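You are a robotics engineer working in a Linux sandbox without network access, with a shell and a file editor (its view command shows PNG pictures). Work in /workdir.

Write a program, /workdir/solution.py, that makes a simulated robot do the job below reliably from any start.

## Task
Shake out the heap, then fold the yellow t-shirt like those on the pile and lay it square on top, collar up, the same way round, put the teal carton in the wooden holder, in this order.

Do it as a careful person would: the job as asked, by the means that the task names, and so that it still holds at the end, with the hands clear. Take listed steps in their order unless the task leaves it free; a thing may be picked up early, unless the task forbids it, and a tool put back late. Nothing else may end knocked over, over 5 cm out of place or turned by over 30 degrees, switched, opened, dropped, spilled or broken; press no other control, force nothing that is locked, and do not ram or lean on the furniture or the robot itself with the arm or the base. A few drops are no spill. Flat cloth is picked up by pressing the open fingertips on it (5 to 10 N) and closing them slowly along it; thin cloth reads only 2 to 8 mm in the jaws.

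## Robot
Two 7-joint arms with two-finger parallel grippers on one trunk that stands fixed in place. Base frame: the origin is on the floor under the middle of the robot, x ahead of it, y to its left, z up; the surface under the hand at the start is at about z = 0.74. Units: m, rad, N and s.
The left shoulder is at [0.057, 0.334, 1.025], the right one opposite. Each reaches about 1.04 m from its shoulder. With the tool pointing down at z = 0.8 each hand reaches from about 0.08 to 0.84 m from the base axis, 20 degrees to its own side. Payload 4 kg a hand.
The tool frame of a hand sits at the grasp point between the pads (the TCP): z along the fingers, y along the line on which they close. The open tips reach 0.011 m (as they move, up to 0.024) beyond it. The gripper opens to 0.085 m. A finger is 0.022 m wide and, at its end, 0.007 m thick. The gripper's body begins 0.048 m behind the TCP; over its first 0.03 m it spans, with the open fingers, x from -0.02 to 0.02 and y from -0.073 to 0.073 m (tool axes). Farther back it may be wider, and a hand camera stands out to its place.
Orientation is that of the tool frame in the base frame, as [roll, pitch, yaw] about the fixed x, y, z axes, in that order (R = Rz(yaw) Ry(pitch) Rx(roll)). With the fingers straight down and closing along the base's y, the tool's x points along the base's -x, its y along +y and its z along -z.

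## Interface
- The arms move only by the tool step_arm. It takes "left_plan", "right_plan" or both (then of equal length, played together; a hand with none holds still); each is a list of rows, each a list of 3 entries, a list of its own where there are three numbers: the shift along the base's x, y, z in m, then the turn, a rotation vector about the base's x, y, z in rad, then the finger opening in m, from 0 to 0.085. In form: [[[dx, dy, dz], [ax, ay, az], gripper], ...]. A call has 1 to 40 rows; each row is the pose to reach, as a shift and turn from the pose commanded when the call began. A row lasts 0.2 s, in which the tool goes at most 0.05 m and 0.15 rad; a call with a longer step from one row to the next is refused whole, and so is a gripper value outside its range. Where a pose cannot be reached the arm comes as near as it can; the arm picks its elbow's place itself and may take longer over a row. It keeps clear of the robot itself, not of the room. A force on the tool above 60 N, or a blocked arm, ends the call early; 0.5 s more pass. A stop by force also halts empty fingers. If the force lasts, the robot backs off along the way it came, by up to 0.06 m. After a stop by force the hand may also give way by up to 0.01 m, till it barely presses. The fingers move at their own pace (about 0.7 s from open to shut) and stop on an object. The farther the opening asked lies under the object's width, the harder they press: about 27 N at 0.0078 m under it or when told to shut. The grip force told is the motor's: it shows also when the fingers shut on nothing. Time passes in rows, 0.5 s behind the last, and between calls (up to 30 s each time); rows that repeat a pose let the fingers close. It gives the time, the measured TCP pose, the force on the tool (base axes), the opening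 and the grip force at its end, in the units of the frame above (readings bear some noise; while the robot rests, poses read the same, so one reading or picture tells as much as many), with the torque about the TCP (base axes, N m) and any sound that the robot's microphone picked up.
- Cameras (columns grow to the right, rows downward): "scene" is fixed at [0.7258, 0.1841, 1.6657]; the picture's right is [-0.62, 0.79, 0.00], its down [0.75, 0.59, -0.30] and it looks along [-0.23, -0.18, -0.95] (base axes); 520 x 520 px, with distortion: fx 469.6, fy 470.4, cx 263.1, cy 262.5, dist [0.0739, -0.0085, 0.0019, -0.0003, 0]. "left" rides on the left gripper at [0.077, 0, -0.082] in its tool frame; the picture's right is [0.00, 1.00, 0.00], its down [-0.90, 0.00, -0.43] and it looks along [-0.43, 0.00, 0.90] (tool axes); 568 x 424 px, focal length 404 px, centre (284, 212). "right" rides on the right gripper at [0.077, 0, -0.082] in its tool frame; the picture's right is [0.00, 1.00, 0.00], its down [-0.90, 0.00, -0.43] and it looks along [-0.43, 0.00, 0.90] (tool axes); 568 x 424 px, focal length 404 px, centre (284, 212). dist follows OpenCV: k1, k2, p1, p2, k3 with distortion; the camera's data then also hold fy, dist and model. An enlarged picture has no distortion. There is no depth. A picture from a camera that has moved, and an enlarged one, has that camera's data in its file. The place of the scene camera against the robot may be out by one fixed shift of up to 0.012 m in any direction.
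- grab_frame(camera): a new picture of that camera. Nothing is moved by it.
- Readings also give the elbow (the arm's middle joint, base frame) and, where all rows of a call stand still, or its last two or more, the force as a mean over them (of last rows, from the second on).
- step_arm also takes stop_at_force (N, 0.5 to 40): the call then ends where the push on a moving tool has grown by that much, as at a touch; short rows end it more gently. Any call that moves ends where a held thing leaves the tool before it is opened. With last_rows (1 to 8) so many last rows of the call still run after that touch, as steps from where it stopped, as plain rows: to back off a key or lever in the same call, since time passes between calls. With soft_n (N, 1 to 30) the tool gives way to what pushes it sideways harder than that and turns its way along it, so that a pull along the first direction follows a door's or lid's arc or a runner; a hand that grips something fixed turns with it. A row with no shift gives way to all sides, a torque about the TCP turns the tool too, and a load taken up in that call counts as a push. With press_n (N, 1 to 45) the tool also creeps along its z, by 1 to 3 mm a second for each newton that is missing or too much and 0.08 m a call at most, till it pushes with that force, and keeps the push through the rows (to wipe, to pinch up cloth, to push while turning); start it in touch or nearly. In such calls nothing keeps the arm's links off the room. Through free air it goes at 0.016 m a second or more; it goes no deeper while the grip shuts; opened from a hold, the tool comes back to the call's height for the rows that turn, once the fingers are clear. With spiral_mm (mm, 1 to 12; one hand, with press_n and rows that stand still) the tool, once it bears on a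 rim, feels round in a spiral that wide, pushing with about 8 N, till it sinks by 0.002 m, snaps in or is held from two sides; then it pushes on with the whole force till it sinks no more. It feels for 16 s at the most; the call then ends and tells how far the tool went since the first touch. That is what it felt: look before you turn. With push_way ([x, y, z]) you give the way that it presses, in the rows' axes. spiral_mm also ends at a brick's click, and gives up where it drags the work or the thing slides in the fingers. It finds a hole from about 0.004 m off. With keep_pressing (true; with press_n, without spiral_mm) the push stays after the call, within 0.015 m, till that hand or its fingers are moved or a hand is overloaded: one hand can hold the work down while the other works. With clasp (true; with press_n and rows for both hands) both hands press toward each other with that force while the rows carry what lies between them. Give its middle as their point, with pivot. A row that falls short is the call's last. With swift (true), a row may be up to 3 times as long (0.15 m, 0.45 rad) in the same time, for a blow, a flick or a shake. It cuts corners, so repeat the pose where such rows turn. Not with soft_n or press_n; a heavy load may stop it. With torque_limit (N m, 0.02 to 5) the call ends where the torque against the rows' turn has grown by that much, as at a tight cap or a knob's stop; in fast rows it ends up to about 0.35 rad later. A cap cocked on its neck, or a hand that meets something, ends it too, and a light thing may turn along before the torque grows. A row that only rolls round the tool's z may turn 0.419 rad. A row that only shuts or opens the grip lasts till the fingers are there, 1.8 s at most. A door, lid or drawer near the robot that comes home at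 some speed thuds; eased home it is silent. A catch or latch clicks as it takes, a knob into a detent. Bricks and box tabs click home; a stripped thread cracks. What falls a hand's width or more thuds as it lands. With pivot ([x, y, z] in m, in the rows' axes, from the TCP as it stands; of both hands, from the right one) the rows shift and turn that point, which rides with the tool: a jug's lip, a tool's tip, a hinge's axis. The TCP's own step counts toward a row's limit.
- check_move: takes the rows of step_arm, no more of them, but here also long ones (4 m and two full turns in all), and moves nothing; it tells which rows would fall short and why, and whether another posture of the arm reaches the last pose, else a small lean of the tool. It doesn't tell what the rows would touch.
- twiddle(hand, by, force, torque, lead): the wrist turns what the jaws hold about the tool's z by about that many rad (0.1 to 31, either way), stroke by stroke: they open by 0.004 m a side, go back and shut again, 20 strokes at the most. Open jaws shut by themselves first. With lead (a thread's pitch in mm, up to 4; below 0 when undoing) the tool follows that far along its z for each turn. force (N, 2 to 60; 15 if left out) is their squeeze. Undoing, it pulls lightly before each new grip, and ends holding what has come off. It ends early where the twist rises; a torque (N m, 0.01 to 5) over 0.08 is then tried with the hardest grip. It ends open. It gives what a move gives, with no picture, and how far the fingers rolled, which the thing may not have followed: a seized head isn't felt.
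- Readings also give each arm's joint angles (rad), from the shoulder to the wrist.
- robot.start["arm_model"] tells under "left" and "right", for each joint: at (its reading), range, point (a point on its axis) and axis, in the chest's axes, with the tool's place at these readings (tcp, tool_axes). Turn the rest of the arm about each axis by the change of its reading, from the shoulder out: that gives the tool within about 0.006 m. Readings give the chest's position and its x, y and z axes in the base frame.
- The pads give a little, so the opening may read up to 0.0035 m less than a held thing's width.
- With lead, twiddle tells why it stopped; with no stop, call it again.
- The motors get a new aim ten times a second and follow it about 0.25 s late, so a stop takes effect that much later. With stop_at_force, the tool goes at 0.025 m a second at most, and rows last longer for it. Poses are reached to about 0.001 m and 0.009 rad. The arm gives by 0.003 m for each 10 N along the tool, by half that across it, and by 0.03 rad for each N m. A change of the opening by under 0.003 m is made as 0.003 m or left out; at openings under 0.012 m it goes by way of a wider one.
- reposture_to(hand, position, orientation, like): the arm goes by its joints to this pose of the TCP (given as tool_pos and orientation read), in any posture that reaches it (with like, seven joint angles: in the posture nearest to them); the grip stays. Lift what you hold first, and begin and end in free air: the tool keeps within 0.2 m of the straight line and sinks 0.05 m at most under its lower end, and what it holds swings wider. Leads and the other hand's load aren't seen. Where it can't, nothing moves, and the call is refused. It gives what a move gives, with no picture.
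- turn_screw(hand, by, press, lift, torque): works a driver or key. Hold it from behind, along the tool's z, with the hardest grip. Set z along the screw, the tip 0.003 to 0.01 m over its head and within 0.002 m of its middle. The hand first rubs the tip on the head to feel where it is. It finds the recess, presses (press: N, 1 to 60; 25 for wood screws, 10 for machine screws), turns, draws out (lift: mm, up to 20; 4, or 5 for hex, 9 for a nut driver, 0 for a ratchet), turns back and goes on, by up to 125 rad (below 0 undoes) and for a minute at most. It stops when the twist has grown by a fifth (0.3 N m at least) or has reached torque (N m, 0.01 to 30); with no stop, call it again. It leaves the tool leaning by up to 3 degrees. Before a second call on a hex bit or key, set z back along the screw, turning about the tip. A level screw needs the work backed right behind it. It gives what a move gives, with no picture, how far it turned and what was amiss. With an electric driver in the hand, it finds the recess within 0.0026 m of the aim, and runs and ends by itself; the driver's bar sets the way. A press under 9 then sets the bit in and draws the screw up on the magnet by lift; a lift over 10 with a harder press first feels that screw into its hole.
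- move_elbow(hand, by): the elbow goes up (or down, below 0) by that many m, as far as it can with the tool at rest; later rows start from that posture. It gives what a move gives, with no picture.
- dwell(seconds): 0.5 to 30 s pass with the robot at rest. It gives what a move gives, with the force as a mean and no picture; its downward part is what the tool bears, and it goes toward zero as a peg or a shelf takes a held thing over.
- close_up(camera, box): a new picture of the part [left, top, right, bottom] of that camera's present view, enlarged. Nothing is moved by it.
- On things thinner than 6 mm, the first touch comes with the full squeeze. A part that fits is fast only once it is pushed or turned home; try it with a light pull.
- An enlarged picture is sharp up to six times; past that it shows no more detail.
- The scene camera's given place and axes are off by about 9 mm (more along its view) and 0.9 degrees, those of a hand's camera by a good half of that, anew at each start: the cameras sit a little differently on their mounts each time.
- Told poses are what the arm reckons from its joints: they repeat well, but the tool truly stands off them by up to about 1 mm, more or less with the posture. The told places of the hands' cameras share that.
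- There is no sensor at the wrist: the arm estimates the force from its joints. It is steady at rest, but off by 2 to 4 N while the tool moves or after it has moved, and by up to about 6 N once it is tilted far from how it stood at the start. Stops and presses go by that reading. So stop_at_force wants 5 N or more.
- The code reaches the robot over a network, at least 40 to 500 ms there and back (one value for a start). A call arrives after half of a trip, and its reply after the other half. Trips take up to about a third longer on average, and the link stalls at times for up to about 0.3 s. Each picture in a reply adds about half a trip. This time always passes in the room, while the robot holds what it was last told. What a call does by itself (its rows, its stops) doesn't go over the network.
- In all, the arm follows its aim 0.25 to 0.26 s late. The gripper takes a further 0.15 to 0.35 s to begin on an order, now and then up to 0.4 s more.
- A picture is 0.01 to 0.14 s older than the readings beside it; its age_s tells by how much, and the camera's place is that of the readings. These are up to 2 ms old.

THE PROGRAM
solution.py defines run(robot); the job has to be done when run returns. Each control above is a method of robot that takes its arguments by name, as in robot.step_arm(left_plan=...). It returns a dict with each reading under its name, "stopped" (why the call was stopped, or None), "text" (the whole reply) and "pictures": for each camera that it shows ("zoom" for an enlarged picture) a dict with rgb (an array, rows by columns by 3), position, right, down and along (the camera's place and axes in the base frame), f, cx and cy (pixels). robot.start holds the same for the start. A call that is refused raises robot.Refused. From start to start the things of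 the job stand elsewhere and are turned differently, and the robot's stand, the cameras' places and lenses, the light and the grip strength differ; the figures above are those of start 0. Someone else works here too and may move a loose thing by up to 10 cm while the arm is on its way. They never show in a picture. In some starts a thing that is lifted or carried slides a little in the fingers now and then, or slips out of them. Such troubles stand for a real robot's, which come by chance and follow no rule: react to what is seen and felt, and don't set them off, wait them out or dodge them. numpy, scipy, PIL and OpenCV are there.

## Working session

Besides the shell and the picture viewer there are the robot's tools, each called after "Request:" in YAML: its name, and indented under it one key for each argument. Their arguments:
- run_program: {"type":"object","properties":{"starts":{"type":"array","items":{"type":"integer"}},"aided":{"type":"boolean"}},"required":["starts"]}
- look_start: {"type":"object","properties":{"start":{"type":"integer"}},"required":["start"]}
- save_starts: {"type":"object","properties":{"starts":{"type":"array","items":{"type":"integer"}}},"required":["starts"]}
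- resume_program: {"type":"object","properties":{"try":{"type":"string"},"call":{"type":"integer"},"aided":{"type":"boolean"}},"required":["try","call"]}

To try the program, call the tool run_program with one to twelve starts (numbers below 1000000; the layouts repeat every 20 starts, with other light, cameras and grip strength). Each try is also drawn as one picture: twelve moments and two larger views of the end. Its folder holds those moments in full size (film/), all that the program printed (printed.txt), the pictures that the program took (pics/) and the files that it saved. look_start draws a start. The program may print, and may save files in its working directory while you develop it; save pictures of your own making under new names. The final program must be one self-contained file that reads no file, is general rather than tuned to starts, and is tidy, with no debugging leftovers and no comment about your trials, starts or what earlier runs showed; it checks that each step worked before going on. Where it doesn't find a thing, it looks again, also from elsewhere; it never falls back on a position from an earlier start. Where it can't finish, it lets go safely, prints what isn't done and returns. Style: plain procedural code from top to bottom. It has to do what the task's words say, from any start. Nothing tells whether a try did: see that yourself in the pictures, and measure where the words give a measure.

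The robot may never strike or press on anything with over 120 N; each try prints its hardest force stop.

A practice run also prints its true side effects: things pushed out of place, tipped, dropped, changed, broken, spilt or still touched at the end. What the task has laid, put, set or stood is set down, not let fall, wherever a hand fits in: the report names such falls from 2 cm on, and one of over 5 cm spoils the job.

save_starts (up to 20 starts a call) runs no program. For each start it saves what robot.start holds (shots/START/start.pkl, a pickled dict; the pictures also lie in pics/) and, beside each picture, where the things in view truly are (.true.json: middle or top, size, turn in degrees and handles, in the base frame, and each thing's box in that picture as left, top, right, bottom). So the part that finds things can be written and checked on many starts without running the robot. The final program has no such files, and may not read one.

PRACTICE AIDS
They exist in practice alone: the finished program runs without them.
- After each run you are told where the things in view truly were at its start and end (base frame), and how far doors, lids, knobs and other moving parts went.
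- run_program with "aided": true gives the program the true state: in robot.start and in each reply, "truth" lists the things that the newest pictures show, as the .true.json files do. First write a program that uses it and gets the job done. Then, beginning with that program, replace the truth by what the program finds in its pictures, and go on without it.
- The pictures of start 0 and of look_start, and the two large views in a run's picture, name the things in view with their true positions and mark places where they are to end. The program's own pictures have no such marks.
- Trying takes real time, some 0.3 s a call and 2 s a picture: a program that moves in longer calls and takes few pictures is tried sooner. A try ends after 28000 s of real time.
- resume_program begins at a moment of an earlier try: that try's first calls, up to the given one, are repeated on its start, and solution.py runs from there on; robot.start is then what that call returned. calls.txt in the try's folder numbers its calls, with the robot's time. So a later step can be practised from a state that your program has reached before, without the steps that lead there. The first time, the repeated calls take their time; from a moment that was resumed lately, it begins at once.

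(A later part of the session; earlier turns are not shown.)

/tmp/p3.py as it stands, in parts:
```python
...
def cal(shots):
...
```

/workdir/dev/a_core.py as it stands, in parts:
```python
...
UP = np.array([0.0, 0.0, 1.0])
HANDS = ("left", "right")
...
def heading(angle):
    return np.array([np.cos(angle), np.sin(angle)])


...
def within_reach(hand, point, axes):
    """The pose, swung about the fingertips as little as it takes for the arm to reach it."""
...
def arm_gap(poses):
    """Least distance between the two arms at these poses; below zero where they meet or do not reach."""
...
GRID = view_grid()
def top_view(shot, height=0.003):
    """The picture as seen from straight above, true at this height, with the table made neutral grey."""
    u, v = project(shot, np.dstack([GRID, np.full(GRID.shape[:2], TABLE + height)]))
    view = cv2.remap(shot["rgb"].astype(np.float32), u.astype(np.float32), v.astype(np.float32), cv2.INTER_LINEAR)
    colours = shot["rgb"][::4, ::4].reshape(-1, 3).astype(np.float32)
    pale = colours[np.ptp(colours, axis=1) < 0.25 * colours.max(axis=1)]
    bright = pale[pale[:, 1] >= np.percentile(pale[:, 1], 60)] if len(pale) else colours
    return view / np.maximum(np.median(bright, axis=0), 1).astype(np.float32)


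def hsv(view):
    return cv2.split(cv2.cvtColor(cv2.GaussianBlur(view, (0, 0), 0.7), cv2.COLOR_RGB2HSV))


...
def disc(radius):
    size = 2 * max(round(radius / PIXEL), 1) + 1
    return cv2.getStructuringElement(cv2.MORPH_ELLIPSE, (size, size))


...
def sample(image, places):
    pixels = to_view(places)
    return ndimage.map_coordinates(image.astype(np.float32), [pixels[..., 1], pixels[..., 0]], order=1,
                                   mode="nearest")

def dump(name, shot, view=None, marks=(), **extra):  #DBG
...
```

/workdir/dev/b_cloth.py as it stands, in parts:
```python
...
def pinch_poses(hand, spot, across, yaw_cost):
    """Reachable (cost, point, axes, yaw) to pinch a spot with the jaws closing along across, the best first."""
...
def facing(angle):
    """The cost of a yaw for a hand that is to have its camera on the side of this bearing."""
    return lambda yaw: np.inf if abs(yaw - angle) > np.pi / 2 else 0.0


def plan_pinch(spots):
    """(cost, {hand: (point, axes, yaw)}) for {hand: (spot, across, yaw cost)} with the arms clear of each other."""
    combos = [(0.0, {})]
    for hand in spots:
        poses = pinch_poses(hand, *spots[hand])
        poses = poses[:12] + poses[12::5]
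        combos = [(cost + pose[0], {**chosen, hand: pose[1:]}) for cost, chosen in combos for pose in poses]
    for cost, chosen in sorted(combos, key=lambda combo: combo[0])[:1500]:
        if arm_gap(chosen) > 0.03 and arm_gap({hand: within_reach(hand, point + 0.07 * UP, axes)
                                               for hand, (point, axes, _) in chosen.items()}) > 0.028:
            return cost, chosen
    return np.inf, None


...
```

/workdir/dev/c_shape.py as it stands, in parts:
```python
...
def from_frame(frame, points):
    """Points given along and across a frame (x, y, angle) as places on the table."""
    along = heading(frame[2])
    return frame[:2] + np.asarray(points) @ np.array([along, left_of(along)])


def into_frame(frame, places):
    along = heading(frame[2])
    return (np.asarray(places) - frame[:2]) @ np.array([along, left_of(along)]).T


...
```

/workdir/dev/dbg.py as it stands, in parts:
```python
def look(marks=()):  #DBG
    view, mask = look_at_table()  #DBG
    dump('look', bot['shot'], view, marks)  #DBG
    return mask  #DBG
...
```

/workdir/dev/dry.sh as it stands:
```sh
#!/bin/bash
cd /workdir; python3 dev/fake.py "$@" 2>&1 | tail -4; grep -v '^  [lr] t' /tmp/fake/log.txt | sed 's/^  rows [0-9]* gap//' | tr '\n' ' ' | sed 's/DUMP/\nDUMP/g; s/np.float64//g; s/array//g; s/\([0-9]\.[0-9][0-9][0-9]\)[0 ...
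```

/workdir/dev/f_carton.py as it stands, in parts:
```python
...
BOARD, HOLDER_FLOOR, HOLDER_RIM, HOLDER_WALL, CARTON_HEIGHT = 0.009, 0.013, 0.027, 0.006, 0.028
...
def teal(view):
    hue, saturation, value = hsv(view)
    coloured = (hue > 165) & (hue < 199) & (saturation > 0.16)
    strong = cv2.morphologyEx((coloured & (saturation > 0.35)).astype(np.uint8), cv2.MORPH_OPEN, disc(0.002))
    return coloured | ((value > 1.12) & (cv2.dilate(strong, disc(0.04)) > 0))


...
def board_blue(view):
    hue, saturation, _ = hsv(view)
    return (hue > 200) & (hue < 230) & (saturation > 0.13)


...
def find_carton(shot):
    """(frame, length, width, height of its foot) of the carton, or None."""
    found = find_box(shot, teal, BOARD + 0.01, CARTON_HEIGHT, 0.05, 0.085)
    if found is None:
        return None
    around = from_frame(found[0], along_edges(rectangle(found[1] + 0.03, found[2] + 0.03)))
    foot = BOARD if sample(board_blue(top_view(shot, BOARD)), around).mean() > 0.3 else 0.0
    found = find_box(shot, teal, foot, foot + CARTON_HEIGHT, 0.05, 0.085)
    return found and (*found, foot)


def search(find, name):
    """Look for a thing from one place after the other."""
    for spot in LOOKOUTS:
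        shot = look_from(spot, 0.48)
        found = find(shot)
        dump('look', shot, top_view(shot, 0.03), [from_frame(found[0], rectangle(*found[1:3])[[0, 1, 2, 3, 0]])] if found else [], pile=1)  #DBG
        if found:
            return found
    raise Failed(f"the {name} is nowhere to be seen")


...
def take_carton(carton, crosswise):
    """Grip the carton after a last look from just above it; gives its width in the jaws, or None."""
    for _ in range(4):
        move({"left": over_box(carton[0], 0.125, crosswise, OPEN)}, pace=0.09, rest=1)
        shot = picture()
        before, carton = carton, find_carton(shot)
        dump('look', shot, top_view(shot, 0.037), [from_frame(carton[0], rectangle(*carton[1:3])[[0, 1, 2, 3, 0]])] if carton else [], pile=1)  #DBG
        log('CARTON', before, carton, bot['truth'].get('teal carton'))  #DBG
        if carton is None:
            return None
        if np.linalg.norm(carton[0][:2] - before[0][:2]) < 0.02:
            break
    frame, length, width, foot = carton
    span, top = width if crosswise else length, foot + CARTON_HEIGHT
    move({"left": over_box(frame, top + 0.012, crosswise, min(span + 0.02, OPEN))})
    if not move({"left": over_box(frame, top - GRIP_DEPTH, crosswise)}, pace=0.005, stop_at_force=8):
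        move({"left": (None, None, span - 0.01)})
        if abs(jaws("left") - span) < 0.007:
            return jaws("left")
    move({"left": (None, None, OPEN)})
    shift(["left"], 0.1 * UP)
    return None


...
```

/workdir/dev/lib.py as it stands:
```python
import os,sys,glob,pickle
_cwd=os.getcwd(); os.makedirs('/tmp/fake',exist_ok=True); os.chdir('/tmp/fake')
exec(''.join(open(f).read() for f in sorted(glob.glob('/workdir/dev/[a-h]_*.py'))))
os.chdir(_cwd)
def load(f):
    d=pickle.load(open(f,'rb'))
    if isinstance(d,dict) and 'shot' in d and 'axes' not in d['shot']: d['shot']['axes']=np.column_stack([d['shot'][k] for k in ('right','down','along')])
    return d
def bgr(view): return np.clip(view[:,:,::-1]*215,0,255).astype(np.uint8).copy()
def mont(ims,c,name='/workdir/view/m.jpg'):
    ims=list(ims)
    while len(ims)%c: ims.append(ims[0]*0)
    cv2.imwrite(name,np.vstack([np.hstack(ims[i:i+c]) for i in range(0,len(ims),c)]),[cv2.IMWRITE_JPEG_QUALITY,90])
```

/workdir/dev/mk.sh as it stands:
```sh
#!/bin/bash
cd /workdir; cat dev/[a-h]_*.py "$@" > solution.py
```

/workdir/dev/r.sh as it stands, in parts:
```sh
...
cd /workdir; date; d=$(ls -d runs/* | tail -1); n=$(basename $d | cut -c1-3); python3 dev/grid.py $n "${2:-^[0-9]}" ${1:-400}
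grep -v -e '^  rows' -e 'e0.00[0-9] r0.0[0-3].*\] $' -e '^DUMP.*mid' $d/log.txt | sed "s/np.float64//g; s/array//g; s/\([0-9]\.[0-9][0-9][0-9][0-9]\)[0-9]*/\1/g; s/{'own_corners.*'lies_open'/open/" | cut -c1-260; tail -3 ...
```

View /workdir/view/m.jpg

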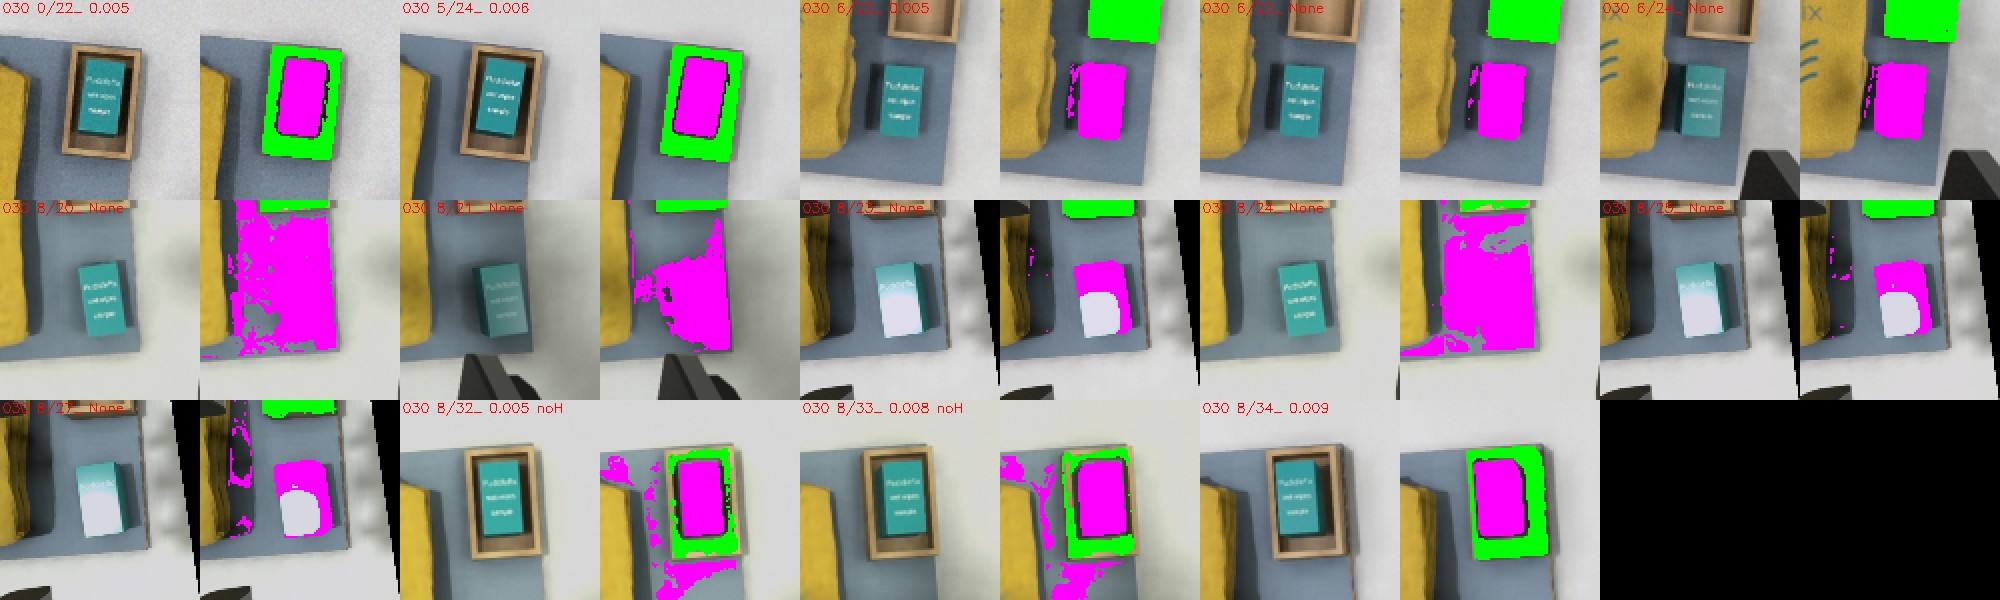

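```bash
cd /workdir; python3 - <<'E'
exec(open('/workdir/dev/lib.py').read())
for f in sorted(glob.glob('runs/030_start8/*look.pkl'))[:7]+sorted(glob.glob('runs/030_start8/*lay*.pkl'))[:12:3]+sorted(glob.glob('runs/030_start*/01_pile.pkl')):
    s=load(f)['shot']; c=s['rgb'][::4,::4].reshape(-1,3).astype(np.float32)
    pale=c[np.ptp(c,axis=1)<0.25*c.max(1)]; br=pale[pale[:,1]>=np.percentile(pale[:,1],60)]
    un=pale[(pale.max(1)<240)&(pale[:,1]>0.6*np.median(br[:,1]))]
    w=np.median(br,0); r=np.median(un/un[:,1:2],0) if len(un) else 0
    print(f[9:],w,np.round(w/w[1],2),len(un),np.round(r,2))
E
python3 - <<'E'
exec(open('/workdir/dev/lib.py').read())
mont([load(f)['shot']['rgb'][:,:,::-1] for f in sorted(glob.glob('/workdir/runs/030_start8/*look.pkl'))[:6]],3)
E
```

```text
start8/19_look.pkl [245. 249. 233.] [0.98 1.   0.94] 2144 [0.98 1.   0.93]
start8/20_look.pkl [255. 255. 251.] [1.   1.   0.98] 1584 [0.98 1.   0.94]
start8/21_look.pkl [255. 255. 247.] [1.   1.   0.97] 1860 [0.98 1.   0.92]
start8/22_look.pkl [233. 237. 221.] [0.98 1.   0.93] 3719 [0.99 1.   0.93]
start8/23_look.pkl [244. 248. 232.] [0.98 1.   0.94] 3497 [0.98 1.   0.93]
start8/24_look.pkl [255. 255. 255.] [1. 1. 1.] 1628 [0.92 1.   0.99]
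start8/25_look.pkl [250. 253. 238.] [0.99 1.   0.94] 3267 [0.98 1.   0.93]
start8/02_lay_hull.pkl [247. 251. 233.] [0.98 1.   0.93] 2532 [0.99 1.   0.92]
start8/05_lay_side.pkl [238. 242. 225.] [0.98 1.   0.93] 3065 [0.98 1.   0.93]
start8/08_lay_hull.pkl [255. 255. 245.] [1.   1.   0.96] 804 [0.99 1.   0.92]
start8/11_lay_sh.pkl [255. 255. 253.] [1.   1.   0.99] 792 [0.99 1.   0.92]
start0/01_pile.pkl [190. 188. 172.] [1.01 1.   0.91] 7956 [1.01 1.   0.92]
start1/01_pile.pkl [240. 238. 221.] [1.01 1.   0.93] 5862 [1.01 1.   0.93]
start10/01_pile.pkl [197. 187. 171.] [1.05 1.   0.91] 6999 [1.05 1.   0.91]
start11/01_pile.pkl [193. 183. 168.] [1.05 1.   0.92] 6916 [1.05 1.   0.91]
start12/01_pile.pkl [212. 213. 210.] [1.   1.   0.99] 7048 [1.   1.   0.99]
start2/01_pile.pkl [181. 185. 168.] [0.98 1.   0.91] 7191 [0.98 1.   0.91]
start3/01_pile.pkl [176. 175. 154.] [1.01 1.   0.88] 8273 [1.01 1.   0.88]
start5/01_pile.pkl [156. 155. 149.] [1.01 1.   0.96] 8462 [1.01 1.   0.96]
start6/01_pile.pkl [142. 141. 133.] [1.01 1.   0.94] 7053 [1.01 1.   0.94]
start7/01_pile.pkl [184. 187. 182.] [0.98 1.   0.97] 6959 [0.99 1.   0.97]
start8/01_pile.pkl [250. 253. 239.] [0.99 1.   0.94] 2257 [0.99 1.   0.92]
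start9/01_pile.pkl [188. 180. 161.] [1.04 1.   0.89] 7510 [1.05 1.   0.89]
```

View /workdir/view/m.jpg

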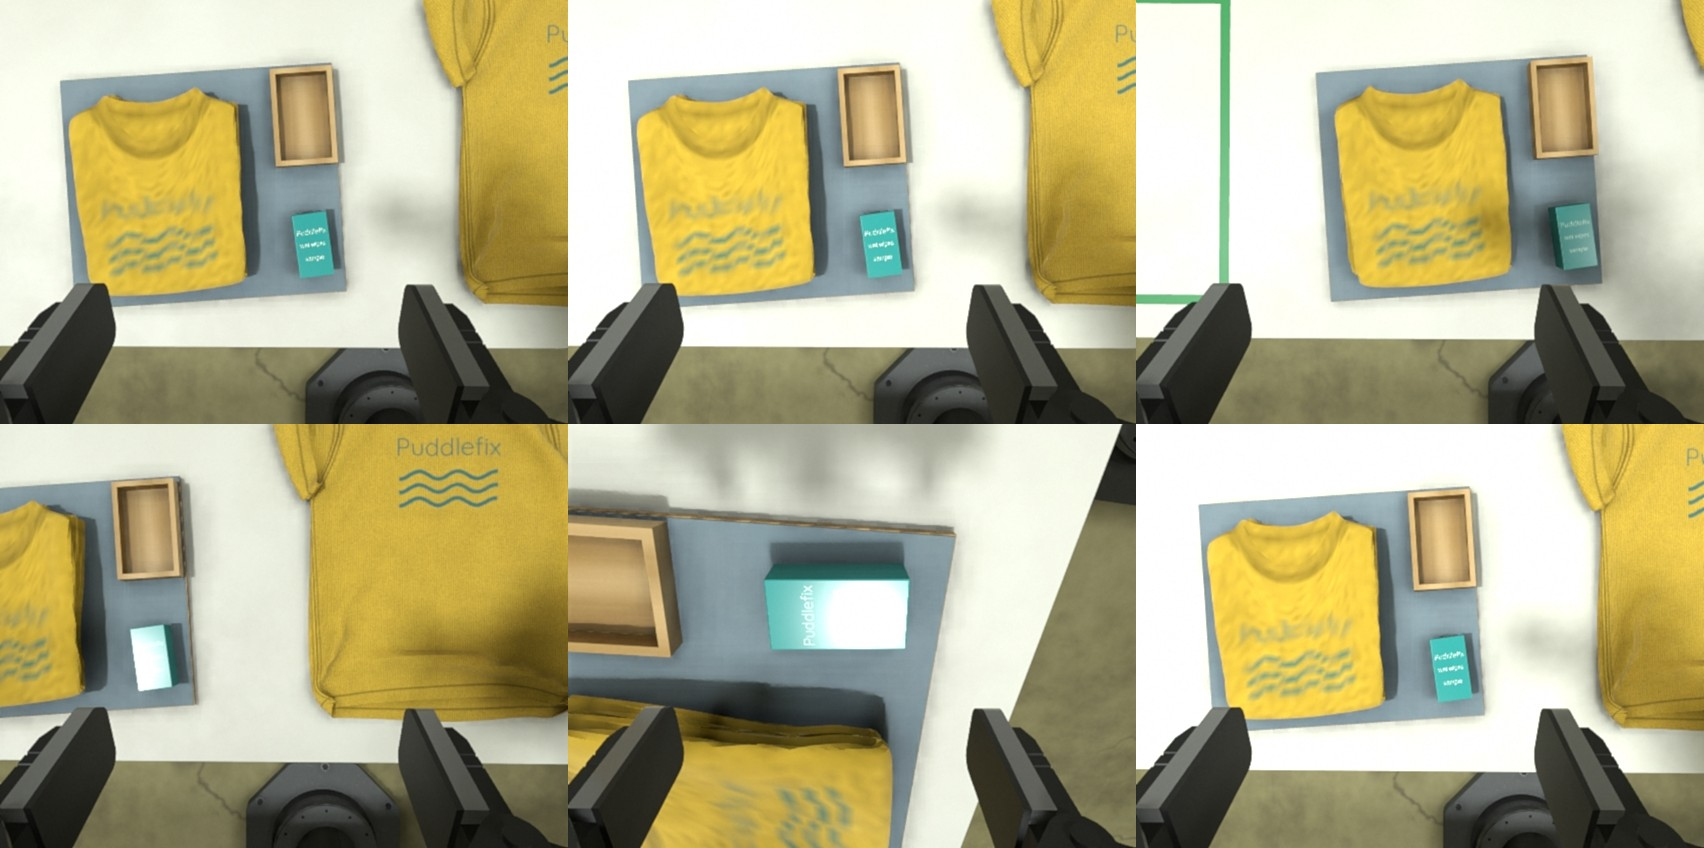

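```bash
cd /workdir; python3 - <<'E'
s=open('dev/a_core.py').read()
a=s.index('    colours = shot["rgb"][::4'); b=s.index('def hsv(view)')
s=s[:a]+'''    return view / table_white(shot)


def table_white(shot):
    """The colour of the lit table; its cast is taken from the parts that are not overexposed."""
    colours = np.maximum(shot["rgb"][::4, ::4].reshape(-1, 3), 1).astype(np.float32)
    pale = colours[np.ptp(colours, axis=1) < 0.25 * colours.max(axis=1)]
    sound = pale[pale.max(axis=1) < 252]
    if len(sound) < 50:
        return np.float32(255)
    bright = sound[sound[:, 1] >= 0.85 * np.percentile(sound[:, 1], 97)]
    return np.median(bright / bright[:, 1:2], axis=0) * np.float32(np.percentile(pale[:, 1], 80))


'''+s[b:]
open('dev/a_core.py','w').write(s)
s=open('dev/f_carton.py').read()
s=s.replace('''    return coloured | ((value > 1.12) & (cv2.dilate(strong, disc(0.04)) > 0))
''','''    glare = (value > 1.12) & (cv2.dilate(strong, disc(0.04)) > 0)
    return cv2.morphologyEx((coloured | glare).astype(np.uint8), cv2.MORPH_OPEN, disc(0.004)) > 0
''')
s=s.replace('''def search(find, name):''','''def still_there(shot, carton):
    """Whether all the teal near a carton lies within its outline, however much of it glare hides."""
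    frame, length, width, foot = carton
    places = into_frame(frame, GRID[teal(top_view(shot, foot + CARTON_HEIGHT / 2))])
    beyond = (abs(places) - [length / 2, width / 2]).max(axis=1)
    return np.sum(beyond < 0.012) > max(100, 10 * np.sum((beyond > 0.012) & (beyond < 0.04)))


def search(find, name):''')
s=s.replace("before, carton = carton, find_carton(shot)","before, carton = carton, find_carton(shot) or (carton if still_there(shot, carton) else None)")
open('dev/f_carton.py','w').write(s)
E
python3 dev/cart.py 030; python3 - <<'E'
exec(open('/workdir/dev/lib.py').read())
for k in (23,25,27):
    s=load(f'runs/030_start8/{k}_look.pkl')['shot']
    print([still_there(s,(np.array([0.571+dx,0.26+dy,0.135]),0.074,0.043,0.009)) for dx,dy in ((0,0),(0.01,0),(-0.01,0),(0,0.01),(0,-0.01),(0.025,0),(-0.025,0),(0,0.025),(0,-0.025))])
E
```

```text
54 8 carton [[0.001, 0.011], [0.005, 0.035], [0.009, 0.052]] holder [0.0013 0.0021 0.0024]
[np.True_, np.True_, np.True_, np.True_, np.True_, np.True_, np.False_, np.False_, np.False_]
[np.True_, np.True_, np.True_, np.True_, np.True_, np.True_, np.False_, np.False_, np.False_]
[np.True_, np.True_, np.True_, np.True_, np.True_, np.True_, np.False_, np.False_, np.False_]
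```

View /workdir/view/m.jpg

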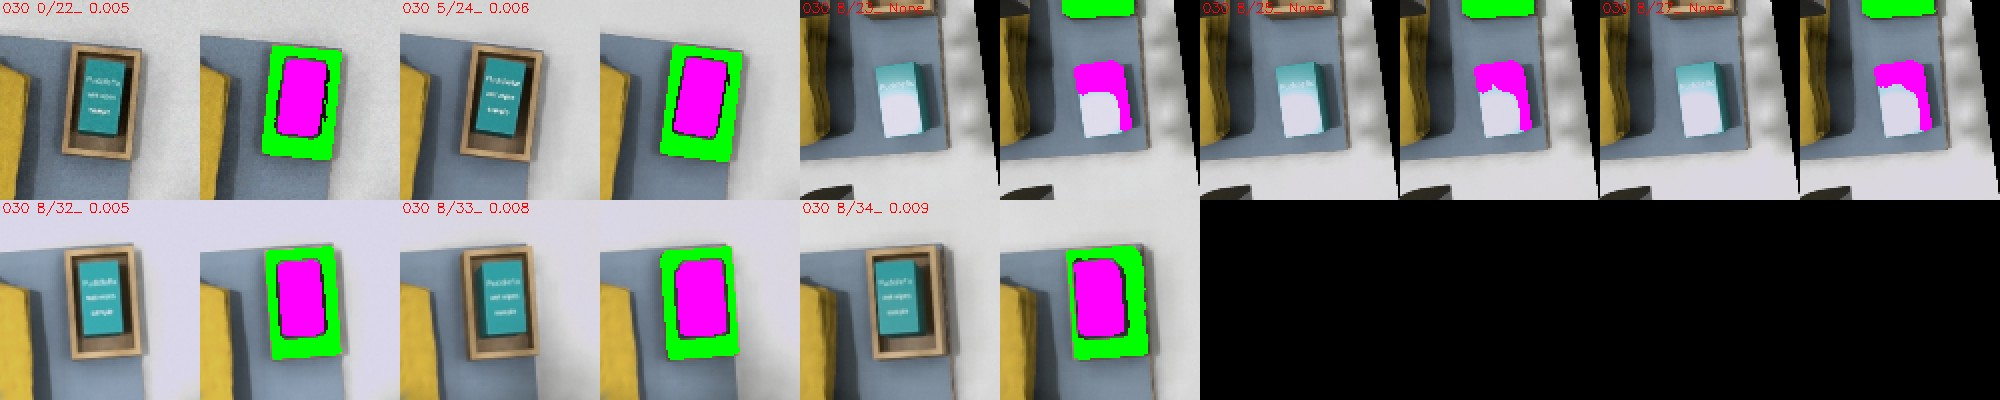

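```bash
cd /workdir; python3 - <<'E'
s=open('dev/f_carton.py').read()
s=s.replace('''    foot = BOARD if sample(board_blue(top_view(shot, BOARD)), around).mean() > 0.3 else 0.0
''','''    on_board, in_holder = (sample(colour(top_view(shot, BOARD)), around).mean() for colour in (board_blue, wooden))
    foot = HOLDER_FLOOR if in_holder > 0.4 else BOARD if on_board > 0.3 else 0.0
''')
open('dev/f_carton.py','w').write(s)
E
python3 dev/cart.py 030; bash dev/mk.sh; R=runs/030_start9; python3 - <<'E'
import pickle
c=pickle.load(open('/workdir/runs/030_start9/cal.pkl','rb'))
for i,s in enumerate(c): pickle.dump({'shot':s},open(f'/tmp/c{i}.pkl','wb'))
E
bash dev/dry.sh /tmp/c[0-5].pkl $R/01_pile.pkl $R/01_pile.pkl $R/02*.pkl $R/03*.pkl $R/06*.pkl $R/12*.pkl $R/1[6-9]*.pkl $R/2[0-3]*.pkl $R/23*.pkl $R/24*.pkl $R/2[4-6]*.pkl $R/26*.pkl | cut -c1-200
```

```text
54 3 carton [[0.001, 0.01], [0.002, 0.035], [0.003, 0.052]] holder [0.0013 0.0021 0.0024]
ok 3.1351194381713867
posture left 0.0 [-0.651, 0.438, -1.168, 1.461, 0.401, 1.504, 2.634] posture right 0.0 [-0.405, 0.571, -1.061, 1.503, 0.503, 1.363, 2.449]  0.375  0.375  0.509  0.517  0.518  0.469 CAL [10.7 -2.   4.7
DUMP 01_pile  PILE (([0.622, 0.438, 0.037]), (0.234), (0.193)) 0.01 None  0.187 CHOOSE overlap 0.21 misfit 0.012 front 0 [0.76 0.18 0.27] [0.63 0.12 2.26] 
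DUMP 02_lay_corn   0.187  0.222  0.222  0.213  0.495  0.179  0.179  0.155  0.155 CHOOSE overlap 0.36 misfit 0.006 front 0 [0.54 0.08 2.19] [ 0.69 -0.2   4.32] 
DUMP 03_lay_corn   0.042  0.042  0.042  0.042  0.052  0.064  0.064 WIDTH 0.242 {'left': (-1.570), 'right': (1.570)}  0.064  0.124  0.124  0.152 READY angle -0.19 body 0.891 misfit 0.002 along -0.208 a
DUMP 04_lay_shou   0.038  0.038  0.048  0.048  0.161  0.173  0.173 WIDTH 0.286 {'left': (1.570), 'right': (1.570)}  0.173  0.203  0.203  0.187 CHOOSE overlap 0.85 misfit 0.002 front 1 [ 0.93 -0.11 -0.
DUMP 05_lay_side   0.161  0.159  0.159  0.040  0.223  0.229  0.229 WIDTH 0.350 {'left': (-1.570), 'right': (-1.570)}  0.229  0.267  0.267  0.187 READY angle -0.07 body 1.000 misfit 0.004 along -0.014 
DUMP 06_flat  SLEEVES [(0.745), (0.884)]  0.187  0.307  0.307  0.232  0.232  0.232  0.187 
DUMP 07_flip   0.187  0.312  0.313  0.312  0.384  0.384  0.187 
DUMP 08_pull   0.180  0.179  0.179  0.179  0.209  0.209  0.187 
DUMP 09_hem  READY angle -0.08 body 0.997 misfit 0.002 along -0.008 across -0.007 turn -0.00 beyond 0.007 SLEEVES [(0.983), (0.983)]  0.042  0.042  0.052 POSES {'right': ((0.68), (0.8), 0.003), 'left'
DUMP 10_side  STICKS -1 0.002  0.031  0.031  0.049 POSES {'left': ((-0.39), (0.6), 0.003), 'right': ((0.58), (0.6), 0.003)}  0.049  0.157  0.157  0.140 
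DUMP 11_side  STICKS 1 -0.008  0.040  0.040  0.040 COLLAR [ 0.583 -0.064  -0.053] -0.041 0.358 0.294 [0.003, 0.003]  0.040  0.072  0.072  0.079 
DUMP 12_folded  FOLDED [ 0.789 -0.080 -0.065] 0.235 0.189 0.905 0.005 None  0.153  0.153  0.153  0.111  0.111 HOLDS {'left': ([0.040, 0.068]), 'right': ([ 0.039, -0.068])} 0.235 [0.003, 0.003]  0.111 
DUMP 13_done  DONE beyond 0.010 print -0.024 0.004 height 0.000 None NOT NEAT  0.516 
DUMP 14_look  HOLDER [0.699      0.275 0.        ] 0.105 0.07 None (([0.555, 0.273, 0.083]), (0.071), (0.042), 0.009)  0.456 
DUMP 15_look  CARTON (([0.555, 0.273, 0.083]), (0.071), (0.042), 0.009) (([0.541, 0.282, 0.066]), (0.068), (0.038), 0.009) None  0.456  0.476  0.476  0.459  0.459 
DUMP 16_look  HOLDER [0.699      0.275 0.        ] 0.105 0.07 None (([0.699     , 0.273, 0.        ]), (0.065), (0.039), 0.013)  0.516 
```

```bash
cd /workdir; grep POSES /tmp/fake/log.txt | sed 's/np.float64//g'; python3 - <<'E'
exec(open('/workdir/dev/lib.py').read())
import inspect
for y0,a in ((-0.07,0),(-0.05,0.08),(-0.06,-0.08),(-0.09,0.0)):
  frame=np.array([0.49,y0,np.pi+a])
  for side in (-1,1):
    near,far=HANDS[::side]
    o1,o2=heading(frame[2]+side*np.pi/2),heading(frame[2]+side*2.0)
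    sp={near:(from_frame(frame,[-0.123,side*0.225])-0.011*o1,o1,facing(0)),far:(from_frame(frame,[-0.43,side*0.15])-0.011*o2,o2,facing(0))}
    c,p=plan_pinch(sp)
    # exhaustive
    P={h:pinch_poses(h,*sp[h]) for h in sp}
    best=None
    for cc,a1,a2 in sorted(((x[0]+y[0],x,y) for x in P[near][:150] for y in P[far][:150]),key=lambda t:t[0]):
        ch={near:a1[1:],far:a2[1:]}
        if arm_gap(ch)>0.03 and arm_gap({h:within_reach(h,q[0]+0.07*UP,q[1]) for h,q in ch.items()})>0.028: best=cc,ch; break
    f=lambda p:{h:(round(q[2],2),round(float(np.arccos(-q[1][2,2])),1)) for h,q in p.items()}
    print(y0,a,side,round(c,2),str(f(p)).replace('np.float64',''),'|',round(best[0],2),str(f(best[1])).replace('np.float64',''))
E
```

```text
POSES {'right': ((0.68), (0.8), 0.003), 'left': ((-0.47), (0.7), 0.003)}
POSES {'left': ((-0.39), (0.6), 0.003), 'right': ((0.58), (0.6), 0.003)}
-0.07 0 -1 0.74 {'right': ((0.11), 0.2), 'left': ((-0.9), 0.9)} | 0.6 {'right': ((0.11), 0.7), 'left': ((-0.45), 0.7)}
-0.07 0 1 0.74 {'left': ((-0.39), 0.7), 'right': ((0.44), 0.7)} | 0.74 {'left': ((-0.39), 0.7), 'right': ((0.44), 0.7)}
-0.05 0.08 -1 0.56 {'right': ((0.31), 0.4), 'left': ((-0.69), 0.7)} | 0.46 {'right': ((0.31), 0.5), 'left': ((-0.54), 0.6)}
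-0.05 0.08 1 0.85 {'left': ((-0.2), 0.8), 'right': ((0.5), 0.8)} | 0.85 {'left': ((-0.2), 0.8), 'right': ((0.5), 0.8)}
-0.06 -0.08 -1 0.8 {'right': ((0.25), 0.7), 'left': ((-0.62), 0.8)} | 0.78 {'right': ((0.25), 0.6), 'left': ((-0.77), 0.8)}
-0.06 -0.08 1 0.62 {'left': ((-0.41), 0.6), 'right': ((0.42), 0.7)} | 0.62 {'left': ((-0.41), 0.6), 'right': ((0.42), 0.7)}
-0.09 0.0 -1 0.6 {'right': ((0.09), 0.7), 'left': ((-0.47), 0.7)} | 0.6 {'right': ((0.09), 0.7), 'left': ((-0.47), 0.7)}
-0.09 0.0 1 0.75 {'left': ((-0.41), 0.7), 'right': ((0.42), 0.7)} | 0.75 {'left': ((-0.41), 0.7), 'right': ((0.42), 0.7)}
```

```bash
cd /workdir; sed -i 's/poses = poses\[:12\] + poses\[12::5\]/poses = poses[:80] + poses[80::5]/; s/key=lambda combo: combo\[0\])\[:1500\]/key=lambda combo: combo[0])[:8000]/' dev/b_cloth.py; time python3 dev/plans.py 030 1 3; bash dev/mk.sh; R=runs/030_start9; bash dev/dry.sh /tmp/c[0-5].pkl $R/01_pile.pkl $R/01_pile.pkl $R/02*.pkl $R/03*.pkl $R/06*.pkl $R/12*.pkl $R/1[6-9]*.pkl $R/2[0-3]*.pkl $R/23*.pkl $R/24*.pkl $R/2[4-6]*.pkl $R/26*.pkl | head -1;  grep POSES /tmp/fake/log.txt | sed 's/np.float64//g'
```

```text
ok 3.2950451374053955
POSES {'right': ((0.08), (0.7), 0.003), 'left': ((-0.77), (0.8), 0.003)}
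POSES {'left': ((-0.39), (0.6), 0.003), 'right': ((0.58), (0.6), 0.003)}
real	0m13.270s
user	0m13.323s
sys	0m0.180s
```

Request:
run_program:
  starts: [0,1,2,3,4,7,13,14,15,16,17,18]
  aided: true

```text
start 0: the program ran to its end; ended at 364 s after 158 calls; force stops 0; side effects: none; picture: runs/031_start0/film.png
truly, at the start (base frame, m): yellow t-shirt middle [0.678, 0.07, 0.775], its own corners (two of the hem, then the upper outer ends) [[0.722, 0.063, 0.741], [0.672, 0.043, 0.742], [0.562, 0.061, 0.741], [0.718, 0.128, 0.741]], the middle of its top edge [0.649, 0.071, 0.796], 18% lying open; teal carton middle [0.574, 0.291, 0.763], turned -92.0 degrees; wooden holder top [0.719, 0.277, 0.753], turned -96.0 degrees; folded yellow t-shirt middle [0.66, 0.446, 0.78], turned -95.0 degrees; pile board middle [0.661, 0.405, 0.753], turned -96.0 degrees; folded yellow t-shirt middle [0.67, 0.445, 0.759], turned -97.0 degrees
truly, at the end (base frame, m): yellow t-shirt middle [0.652, 0.43, 0.804], its own corners (two of the hem, then the upper outer ends) [[0.723, 0.459, 0.801], [0.691, 0.39, 0.797], [0.672, 0.419, 0.798], [0.669, 0.414, 0.815]], the middle of its top edge [0.759, 0.391, 0.792], 28% lying open; teal carton middle [0.72, 0.279, 0.767], turned -97.0 degrees; wooden holder top [0.719, 0.277, 0.753], turned -96.0 degrees; folded yellow t-shirt middle [0.66, 0.446, 0.78], turned -95.0 degrees; pile board middle [0.661, 0.405, 0.753], turned -96.0 degrees; folded yellow t-shirt middle [0.67, 0.445, 0.759], turned -97.0 degrees
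Not done, as the holder is nowhere to be seen: the carton is not in the holder.

start 1: the program ran to its end; ended at 682 s after 281 calls; force stops 0; side effects: none; picture: runs/031_start1/film.png
truly, at the start (base frame, m): yellow t-shirt middle [0.652, 0.07, 0.775], its own corners (two of the hem, then the upper outer ends) [[0.608, 0.077, 0.741], [0.658, 0.097, 0.742], [0.767, 0.08, 0.741], [0.612, 0.012, 0.741]], the middle of its top edge [0.681, 0.069, 0.796], 18% lying open; teal carton middle [0.565, 0.307, 0.763], turned -107.0 degrees; wooden holder top [0.7, 0.256, 0.753], turned -111.0 degrees
truly, at the end (base frame, m): yellow t-shirt middle [0.687, 0.434, 0.805], its own corners (two of the hem, then the upper outer ends) [[0.763, 0.44, 0.801], [0.734, 0.394, 0.801], [0.719, 0.428, 0.799], [0.706, 0.398, 0.812]], the middle of its top edge [0.79, 0.391, 0.792], 26% lying open; teal carton middle [0.7, 0.257, 0.767], turned -110.0 degrees; wooden holder top [0.7, 0.256, 0.753], turned -111.0 degrees; folded yellow t-shirt middle [0.687, 0.434, 0.78], turned -110.0 degrees; pile board middle [0.678, 0.395, 0.753], turned -111.0 degrees; folded yellow t-shirt middle [0.697, 0.437, 0.759], turned -112.0 degrees

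start 2: the program ran to its end; ended at 338 s after 129 calls; force stops 0; side effects: none; picture: runs/031_start2/film.png
truly, at the start (base frame, m): yellow t-shirt middle [0.652, 0.07, 0.775], its own corners (two of the hem, then the upper outer ends) [[0.608, 0.077, 0.741], [0.658, 0.097, 0.742], [0.767, 0.08, 0.741], [0.612, 0.012, 0.741]], the middle of its top edge [0.681, 0.069, 0.796], 18% lying open; teal carton middle [0.541, 0.266, 0.763], turned -91.0 degrees; wooden holder top [0.685, 0.253, 0.753], turned -95.0 degrees; folded yellow t-shirt middle [0.624, 0.421, 0.78], turned -94.0 degrees; pile board middle [0.626, 0.381, 0.753], turned -95.0 degrees; folded yellow t-shirt middle [0.634, 0.421, 0.759], turned -96.0 degrees
truly, at the end (base frame, m): yellow t-shirt middle [0.621, 0.416, 0.804], its own corners (two of the hem, then the upper outer ends) [[0.684, 0.45, 0.8], [0.677, 0.352, 0.801], [0.637, 0.427, 0.796], [0.659, 0.386, 0.801]], the middle of its top edge [0.732, 0.4, 0.792], 28% lying open; teal carton middle [0.685, 0.254, 0.767], turned -96.0 degrees; wooden holder top [0.685, 0.253, 0.753], turned -95.0 degrees; folded yellow t-shirt middle [0.624, 0.422, 0.78], turned -94.0 degrees; pile board middle [0.626, 0.381, 0.753], turned -95.0 degrees

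start 3: the program ran to its end; ended at 384 s after 170 calls; force stops 0; side effects: none; picture: runs/031_start3/film.png
truly, at the start (base frame, m): yellow t-shirt middle [0.678, 0.071, 0.775], its own corners (two of the hem, then the upper outer ends) [[0.722, 0.063, 0.741], [0.672, 0.044, 0.742], [0.562, 0.061, 0.741], [0.718, 0.128, 0.741]], the middle of its top edge [0.649, 0.071, 0.796], 18% lying open; teal carton middle [0.568, 0.317, 0.763], turned -102.0 degrees; wooden holder top [0.707, 0.276, 0.753], turned -106.0 degrees; folded yellow t-shirt middle [0.68, 0.453, 0.78], turned -105.0 degrees; pile board middle [0.673, 0.413, 0.753], turned -106.0 degrees; folded yellow t-shirt middle [0.689, 0.453, 0.759], turned -107.0 degrees
truly, at the end (base frame, m): yellow t-shirt middle [0.677, 0.451, 0.805], its own corners (two of the hem, then the upper outer ends) [[0.747, 0.455, 0.799], [0.74, 0.41, 0.801], [0.7, 0.471, 0.803], [0.704, 0.417, 0.81]], the middle of its top edge [0.786, 0.42, 0.792], 26% lying open; teal carton middle [0.709, 0.277, 0.767], turned -106.0 degrees; wooden holder top [0.707, 0.276, 0.753], turned -106.0 degrees; folded yellow t-shirt middle [0.679, 0.453, 0.78], turned -105.0 degrees; pile board middle [0.673, 0.413, 0.753], turned -106.0 degrees; folded yellow t-shirt middle [0.689, 0.453, 0.759], turned -107.0 degrees

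start 4: the program ran to its end; ended at 384 s after 143 calls; force stops 0; side effects: none; picture: runs/031_start4/film.png
truly, at the start (base frame, m): yellow t-shirt middle [0.656, 0.073, 0.772], its own corners (two of the hem, then the upper outer ends) [[0.66, -0.006, 0.741], [0.651, 0.066, 0.741], [0.754, 0.123, 0.741], [0.579, 0.019, 0.741]], the middle of its top edge [0.678, 0.157, 0.745], 20% lying open; teal carton middle [0.562, 0.289, 0.763], turned -93.0 degrees; wooden holder top [0.706, 0.272, 0.753], turned -97.0 degrees; folded yellow t-shirt middle [0.651, 0.442, 0.78], turned -96.0 degrees; pile board middle [0.651, 0.401, 0.753], turned -97.0 degrees; folded yellow t-shirt middle [0.661, 0.439, 0.759], turned -98.0 degrees
truly, at the end (base frame, m): yellow t-shirt middle [0.632, 0.432, 0.804], its own corners (two of the hem, then the upper outer ends) [[0.7, 0.45, 0.799], [0.692, 0.393, 0.802], [0.657, 0.44, 0.806], [0.652, 0.394, 0.808]], the middle of its top edge [0.75, 0.408, 0.792], 28% lying open; teal carton middle [0.708, 0.275, 0.767], turned -99.0 degrees; wooden holder top [0.706, 0.272, 0.753], turned -97.0 degrees; folded yellow t-shirt middle [0.651, 0.442, 0.78], turned -96.0 degrees; pile board middle [0.651, 0.401, 0.753], turned -97.0 degrees; folded yellow t-shirt middle [0.661, 0.44, 0.759], turned -98.0 degrees

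start 7: the program ran to its end; ended at 970 s after 356 calls; force stops 0; side effects: none; picture: runs/031_start7/film.png
truly, at the start (base frame, m): yellow t-shirt middle [0.674, 0.067, 0.772], its own corners (two of the hem, then the upper outer ends) [[0.67, 0.146, 0.741], [0.679, 0.074, 0.741], [0.576, 0.018, 0.741], [0.751, 0.122, 0.741]], the middle of its top edge [0.652, -0.017, 0.745], 20% lying open; teal carton middle [0.542, 0.255, 0.763], turned -87.0 degrees; wooden holder top [0.687, 0.251, 0.753], turned -91.0 degrees; folded yellow t-shirt middle [0.616, 0.415, 0.78], turned -90.0 degrees; pile board middle [0.62, 0.375, 0.753], turned -91.0 degrees; folded yellow t-shirt middle [0.626, 0.418, 0.759], turned -93.0 degrees
truly, at the end (base frame, m): yellow t-shirt middle [0.612, 0.415, 0.805], its own corners (two of the hem, then the upper outer ends) [[0.687, 0.419, 0.799], [0.681, 0.381, 0.8], [0.647, 0.393, 0.799], [0.635, 0.393, 0.814]], the middle of its top edge [0.718, 0.425, 0.792], 26% lying open; teal carton middle [0.688, 0.251, 0.767], turned -90.0 degrees; wooden holder top [0.687, 0.251, 0.753], turned -91.0 degrees; folded yellow t-shirt middle [0.615, 0.415, 0.78], turned -90.0 degrees; folded yellow t-shirt middle [0.626, 0.418, 0.759], turned -93.0 degrees; pile board middle [0.62, 0.375, 0.753], turned -91.0 degrees

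start 13: the program ran to its end; ended at 358 s after 142 calls; force stops 0; side effects: none; picture: runs/031_start13/film.png
truly, at the start (base frame, m): yellow t-shirt middle [0.678, 0.07, 0.775], its own corners (two of the hem, then the upper outer ends) [[0.722, 0.063, 0.741], [0.672, 0.043, 0.742], [0.562, 0.061, 0.741], [0.718, 0.128, 0.741]], the middle of its top edge [0.649, 0.071, 0.796], 18% lying open; teal carton middle [0.555, 0.299, 0.763], turned -97.0 degrees; wooden holder top [0.698, 0.273, 0.753], turned -101.0 degrees; pile board middle [0.651, 0.405, 0.753], turned -101.0 degrees; folded yellow t-shirt middle [0.654, 0.446, 0.78], turned -99.0 degrees; folded yellow t-shirt middle [0.663, 0.443, 0.759], turned -102.0 degrees
truly, at the end (base frame, m): yellow t-shirt middle [0.653, 0.447, 0.807], its own corners (two of the hem, then the upper outer ends) [[0.717, 0.472, 0.8], [0.706, 0.394, 0.803], [0.64, 0.419, 0.8], [0.668, 0.458, 0.819]], the middle of its top edge [0.76, 0.405, 0.793], 25% lying open; teal carton middle [0.699, 0.273, 0.767], turned -101.0 degrees; wooden holder top [0.698, 0.273, 0.753], turned -101.0 degrees; folded yellow t-shirt middle [0.653, 0.446, 0.78], turned -99.0 degrees; pile board middle [0.651, 0.405, 0.753], turned -101.0 degrees; folded yellow t-shirt middle [0.663, 0.443, 0.759], turned -102.0 degrees

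start 14: the program ran to its end; ended at 504 s after 231 calls; force stops 0; side effects: none; picture: runs/031_start14/film.png
truly, at the start (base frame, m): yellow t-shirt middle [0.656, 0.073, 0.772], its own corners (two of the hem, then the upper outer ends) [[0.66, -0.006, 0.741], [0.651, 0.066, 0.741], [0.754, 0.123, 0.741], [0.579, 0.019, 0.741]], the middle of its top edge [0.678, 0.157, 0.745], 20% lying open; teal carton middle [0.572, 0.281, 0.763], turned -98.0 degrees; wooden holder top [0.714, 0.25, 0.753], turned -102.0 degrees; pile board middle [0.672, 0.384, 0.753], turned -102.0 degrees; folded yellow t-shirt middle [0.675, 0.424, 0.78], turned -101.0 degrees; folded yellow t-shirt middle [0.685, 0.422, 0.759], turned -104.0 degrees
truly, at the end (base frame, m): yellow t-shirt middle [0.667, -0.077, 0.745], its own corners (two of the hem, then the upper outer ends) [[0.891, 0.059, 0.742], [0.884, -0.223, 0.755], [0.586, -0.16, 0.766], [0.548, 0.116, 0.741]], the middle of its top edge [0.486, -0.091, 0.743], 85% lying open; teal carton middle [0.716, 0.249, 0.767], turned -102.0 degrees; wooden holder top [0.714, 0.25, 0.753], turned -102.0 degrees; folded yellow t-shirt middle [0.675, 0.424, 0.78], turned -101.0 degrees; pile board middle [0.672, 0.384, 0.753], turned -102.0 degrees; folded yellow t-shirt middle [0.685, 0.422, 0.759], turned -104.0 degrees
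shirt failed

start 15: the program ran to its end; ended at 387 s after 162 calls; force stops 0; side effects: none; picture: runs/031_start15/film.png
truly, at the start (base frame, m): yellow t-shirt middle [0.678, 0.071, 0.775], its own corners (two of the hem, then the upper outer ends) [[0.722, 0.063, 0.741], [0.672, 0.044, 0.742], [0.562, 0.061, 0.741], [0.718, 0.128, 0.741]], the middle of its top edge [0.649, 0.071, 0.796], 18% lying open; teal carton middle [0.574, 0.262, 0.763], turned -81.0 degrees; wooden holder top [0.719, 0.274, 0.753], turned -85.0 degrees; folded yellow t-shirt middle [0.63, 0.43, 0.78], turned -84.0 degrees; pile board middle [0.639, 0.39, 0.753], turned -85.0 degrees; folded yellow t-shirt middle [0.642, 0.438, 0.759], turned -86.0 degrees
truly, at the end (base frame, m): yellow t-shirt middle [0.629, 0.433, 0.804], its own corners (two of the hem, then the upper outer ends) [[0.684, 0.467, 0.799], [0.677, 0.402, 0.808], [0.676, 0.478, 0.801], [0.665, 0.438, 0.8]], the middle of its top edge [0.742, 0.454, 0.792], 28% lying open; teal carton middle [0.721, 0.275, 0.767], turned -85.0 degrees; wooden holder top [0.719, 0.274, 0.753], turned -85.0 degrees; folded yellow t-shirt middle [0.629, 0.429, 0.78], turned -84.0 degrees; folded yellow t-shirt middle [0.642, 0.438, 0.759], turned -86.0 degrees; pile board middle [0.639, 0.39, 0.753], turned -85.0 degrees

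start 16: the program ran to its end; ended at 544 s after 235 calls; force stops 0; side effects: none; picture: runs/031_start16/film.png
truly, at the start (base frame, m): yellow t-shirt middle [0.652, 0.07, 0.775], its own corners (two of the hem, then the upper outer ends) [[0.608, 0.077, 0.741], [0.658, 0.097, 0.742], [0.768, 0.079, 0.741], [0.612, 0.012, 0.741]], the middle of its top edge [0.681, 0.069, 0.796], 18% lying open; teal carton middle [0.567, 0.266, 0.763], turned -78.0 degrees; wooden holder top [0.711, 0.287, 0.753], turned -82.0 degrees; folded yellow t-shirt middle [0.613, 0.436, 0.78], turned -80.0 degrees; pile board middle [0.624, 0.397, 0.753], turned -82.0 degrees; folded yellow t-shirt middle [0.624, 0.448, 0.759], turned -83.0 degrees
truly, at the end (base frame, m): yellow t-shirt middle [0.609, 0.436, 0.804], its own corners (two of the hem, then the upper outer ends) [[0.658, 0.478, 0.799], [0.668, 0.438, 0.802], [0.637, 0.48, 0.808], [0.647, 0.416, 0.809]], the middle of its top edge [0.724, 0.437, 0.792], 26% lying open; teal carton middle [0.712, 0.287, 0.767], turned -82.0 degrees; wooden holder top [0.711, 0.287, 0.753], turned -82.0 degrees; folded yellow t-shirt middle [0.613, 0.436, 0.78], turned -80.0 degrees; folded yellow t-shirt middle [0.624, 0.448, 0.759], turned -83.0 degrees; pile board middle [0.624, 0.397, 0.753], turned -82.0 degrees

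start 17: the program ran to its end; ended at 844 s after 297 calls; force stops 0; side effects: none; picture: runs/031_start17/film.png
truly, at the start (base frame, m): yellow t-shirt middle [0.656, 0.073, 0.772], its own corners (two of the hem, then the upper outer ends) [[0.66, -0.006, 0.741], [0.651, 0.066, 0.741], [0.754, 0.123, 0.741], [0.579, 0.019, 0.741]], the middle of its top edge [0.678, 0.157, 0.745], 20% lying open; teal carton middle [0.521, 0.261, 0.763], turned -87.0 degrees; wooden holder top [0.666, 0.258, 0.753], turned -91.0 degrees; folded yellow t-shirt middle [0.595, 0.422, 0.78], turned -90.0 degrees; pile board middle [0.599, 0.382, 0.753], turned -91.0 degrees; folded yellow t-shirt middle [0.605, 0.425, 0.759], turned -93.0 degrees
truly, at the end (base frame, m): yellow t-shirt middle [0.661, -0.138, 0.745], its own corners (two of the hem, then the upper outer ends) [[0.513, 0.083, 0.76], [0.809, 0.086, 0.752], [0.883, -0.243, 0.75], [0.536, -0.214, 0.747]], the middle of its top edge [0.647, -0.339, 0.742], 91% lying open; teal carton middle [0.667, 0.258, 0.767], turned -93.0 degrees; wooden holder top [0.666, 0.258, 0.753], turned -91.0 degrees; folded yellow t-shirt middle [0.595, 0.422, 0.78], turned -90.0 degrees; folded yellow t-shirt middle [0.605, 0.425, 0.759], turned -93.0 degrees; pile board middle [0.599, 0.382, 0.753], turned -91.0 degrees
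shirt failed

start 18: the program ran to its end; ended at 860 s after 292 calls; force stops 0; side effects: none; picture: runs/031_start18/film.png
truly, at the start (base frame, m): yellow t-shirt middle [0.652, 0.07, 0.775], its own corners (two of the hem, then the upper outer ends) [[0.608, 0.077, 0.741], [0.658, 0.097, 0.742], [0.767, 0.08, 0.741], [0.612, 0.012, 0.741]], the middle of its top edge [0.681, 0.069, 0.796], 18% lying open; teal carton middle [0.561, 0.277, 0.763], turned -89.0 degrees; wooden holder top [0.706, 0.27, 0.753], turned -93.0 degrees; folded yellow t-shirt middle [0.638, 0.436, 0.78], turned -91.0 degrees; pile board middle [0.641, 0.396, 0.753], turned -93.0 degrees; folded yellow t-shirt middle [0.648, 0.438, 0.759], turned -94.0 degrees
truly, at the end (base frame, m): yellow t-shirt middle [0.657, -0.058, 0.746], its own corners (two of the hem, then the upper outer ends) [[0.866, 0.115, 0.758], [0.888, -0.182, 0.745], [0.567, -0.258, 0.741], [0.584, 0.082, 0.741]], the middle of its top edge [0.468, -0.075, 0.744], 88% lying open; teal carton middle [0.706, 0.271, 0.767], turned -92.0 degrees; wooden holder top [0.706, 0.27, 0.753], turned -93.0 degrees; folded yellow t-shirt middle [0.638, 0.436, 0.78], turned -91.0 degrees; folded yellow t-shirt middle [0.648, 0.438, 0.759], turned -94.0 degrees; pile board middle [0.641, 0.396, 0.753], turned -93.0 degrees
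shirt failed
```

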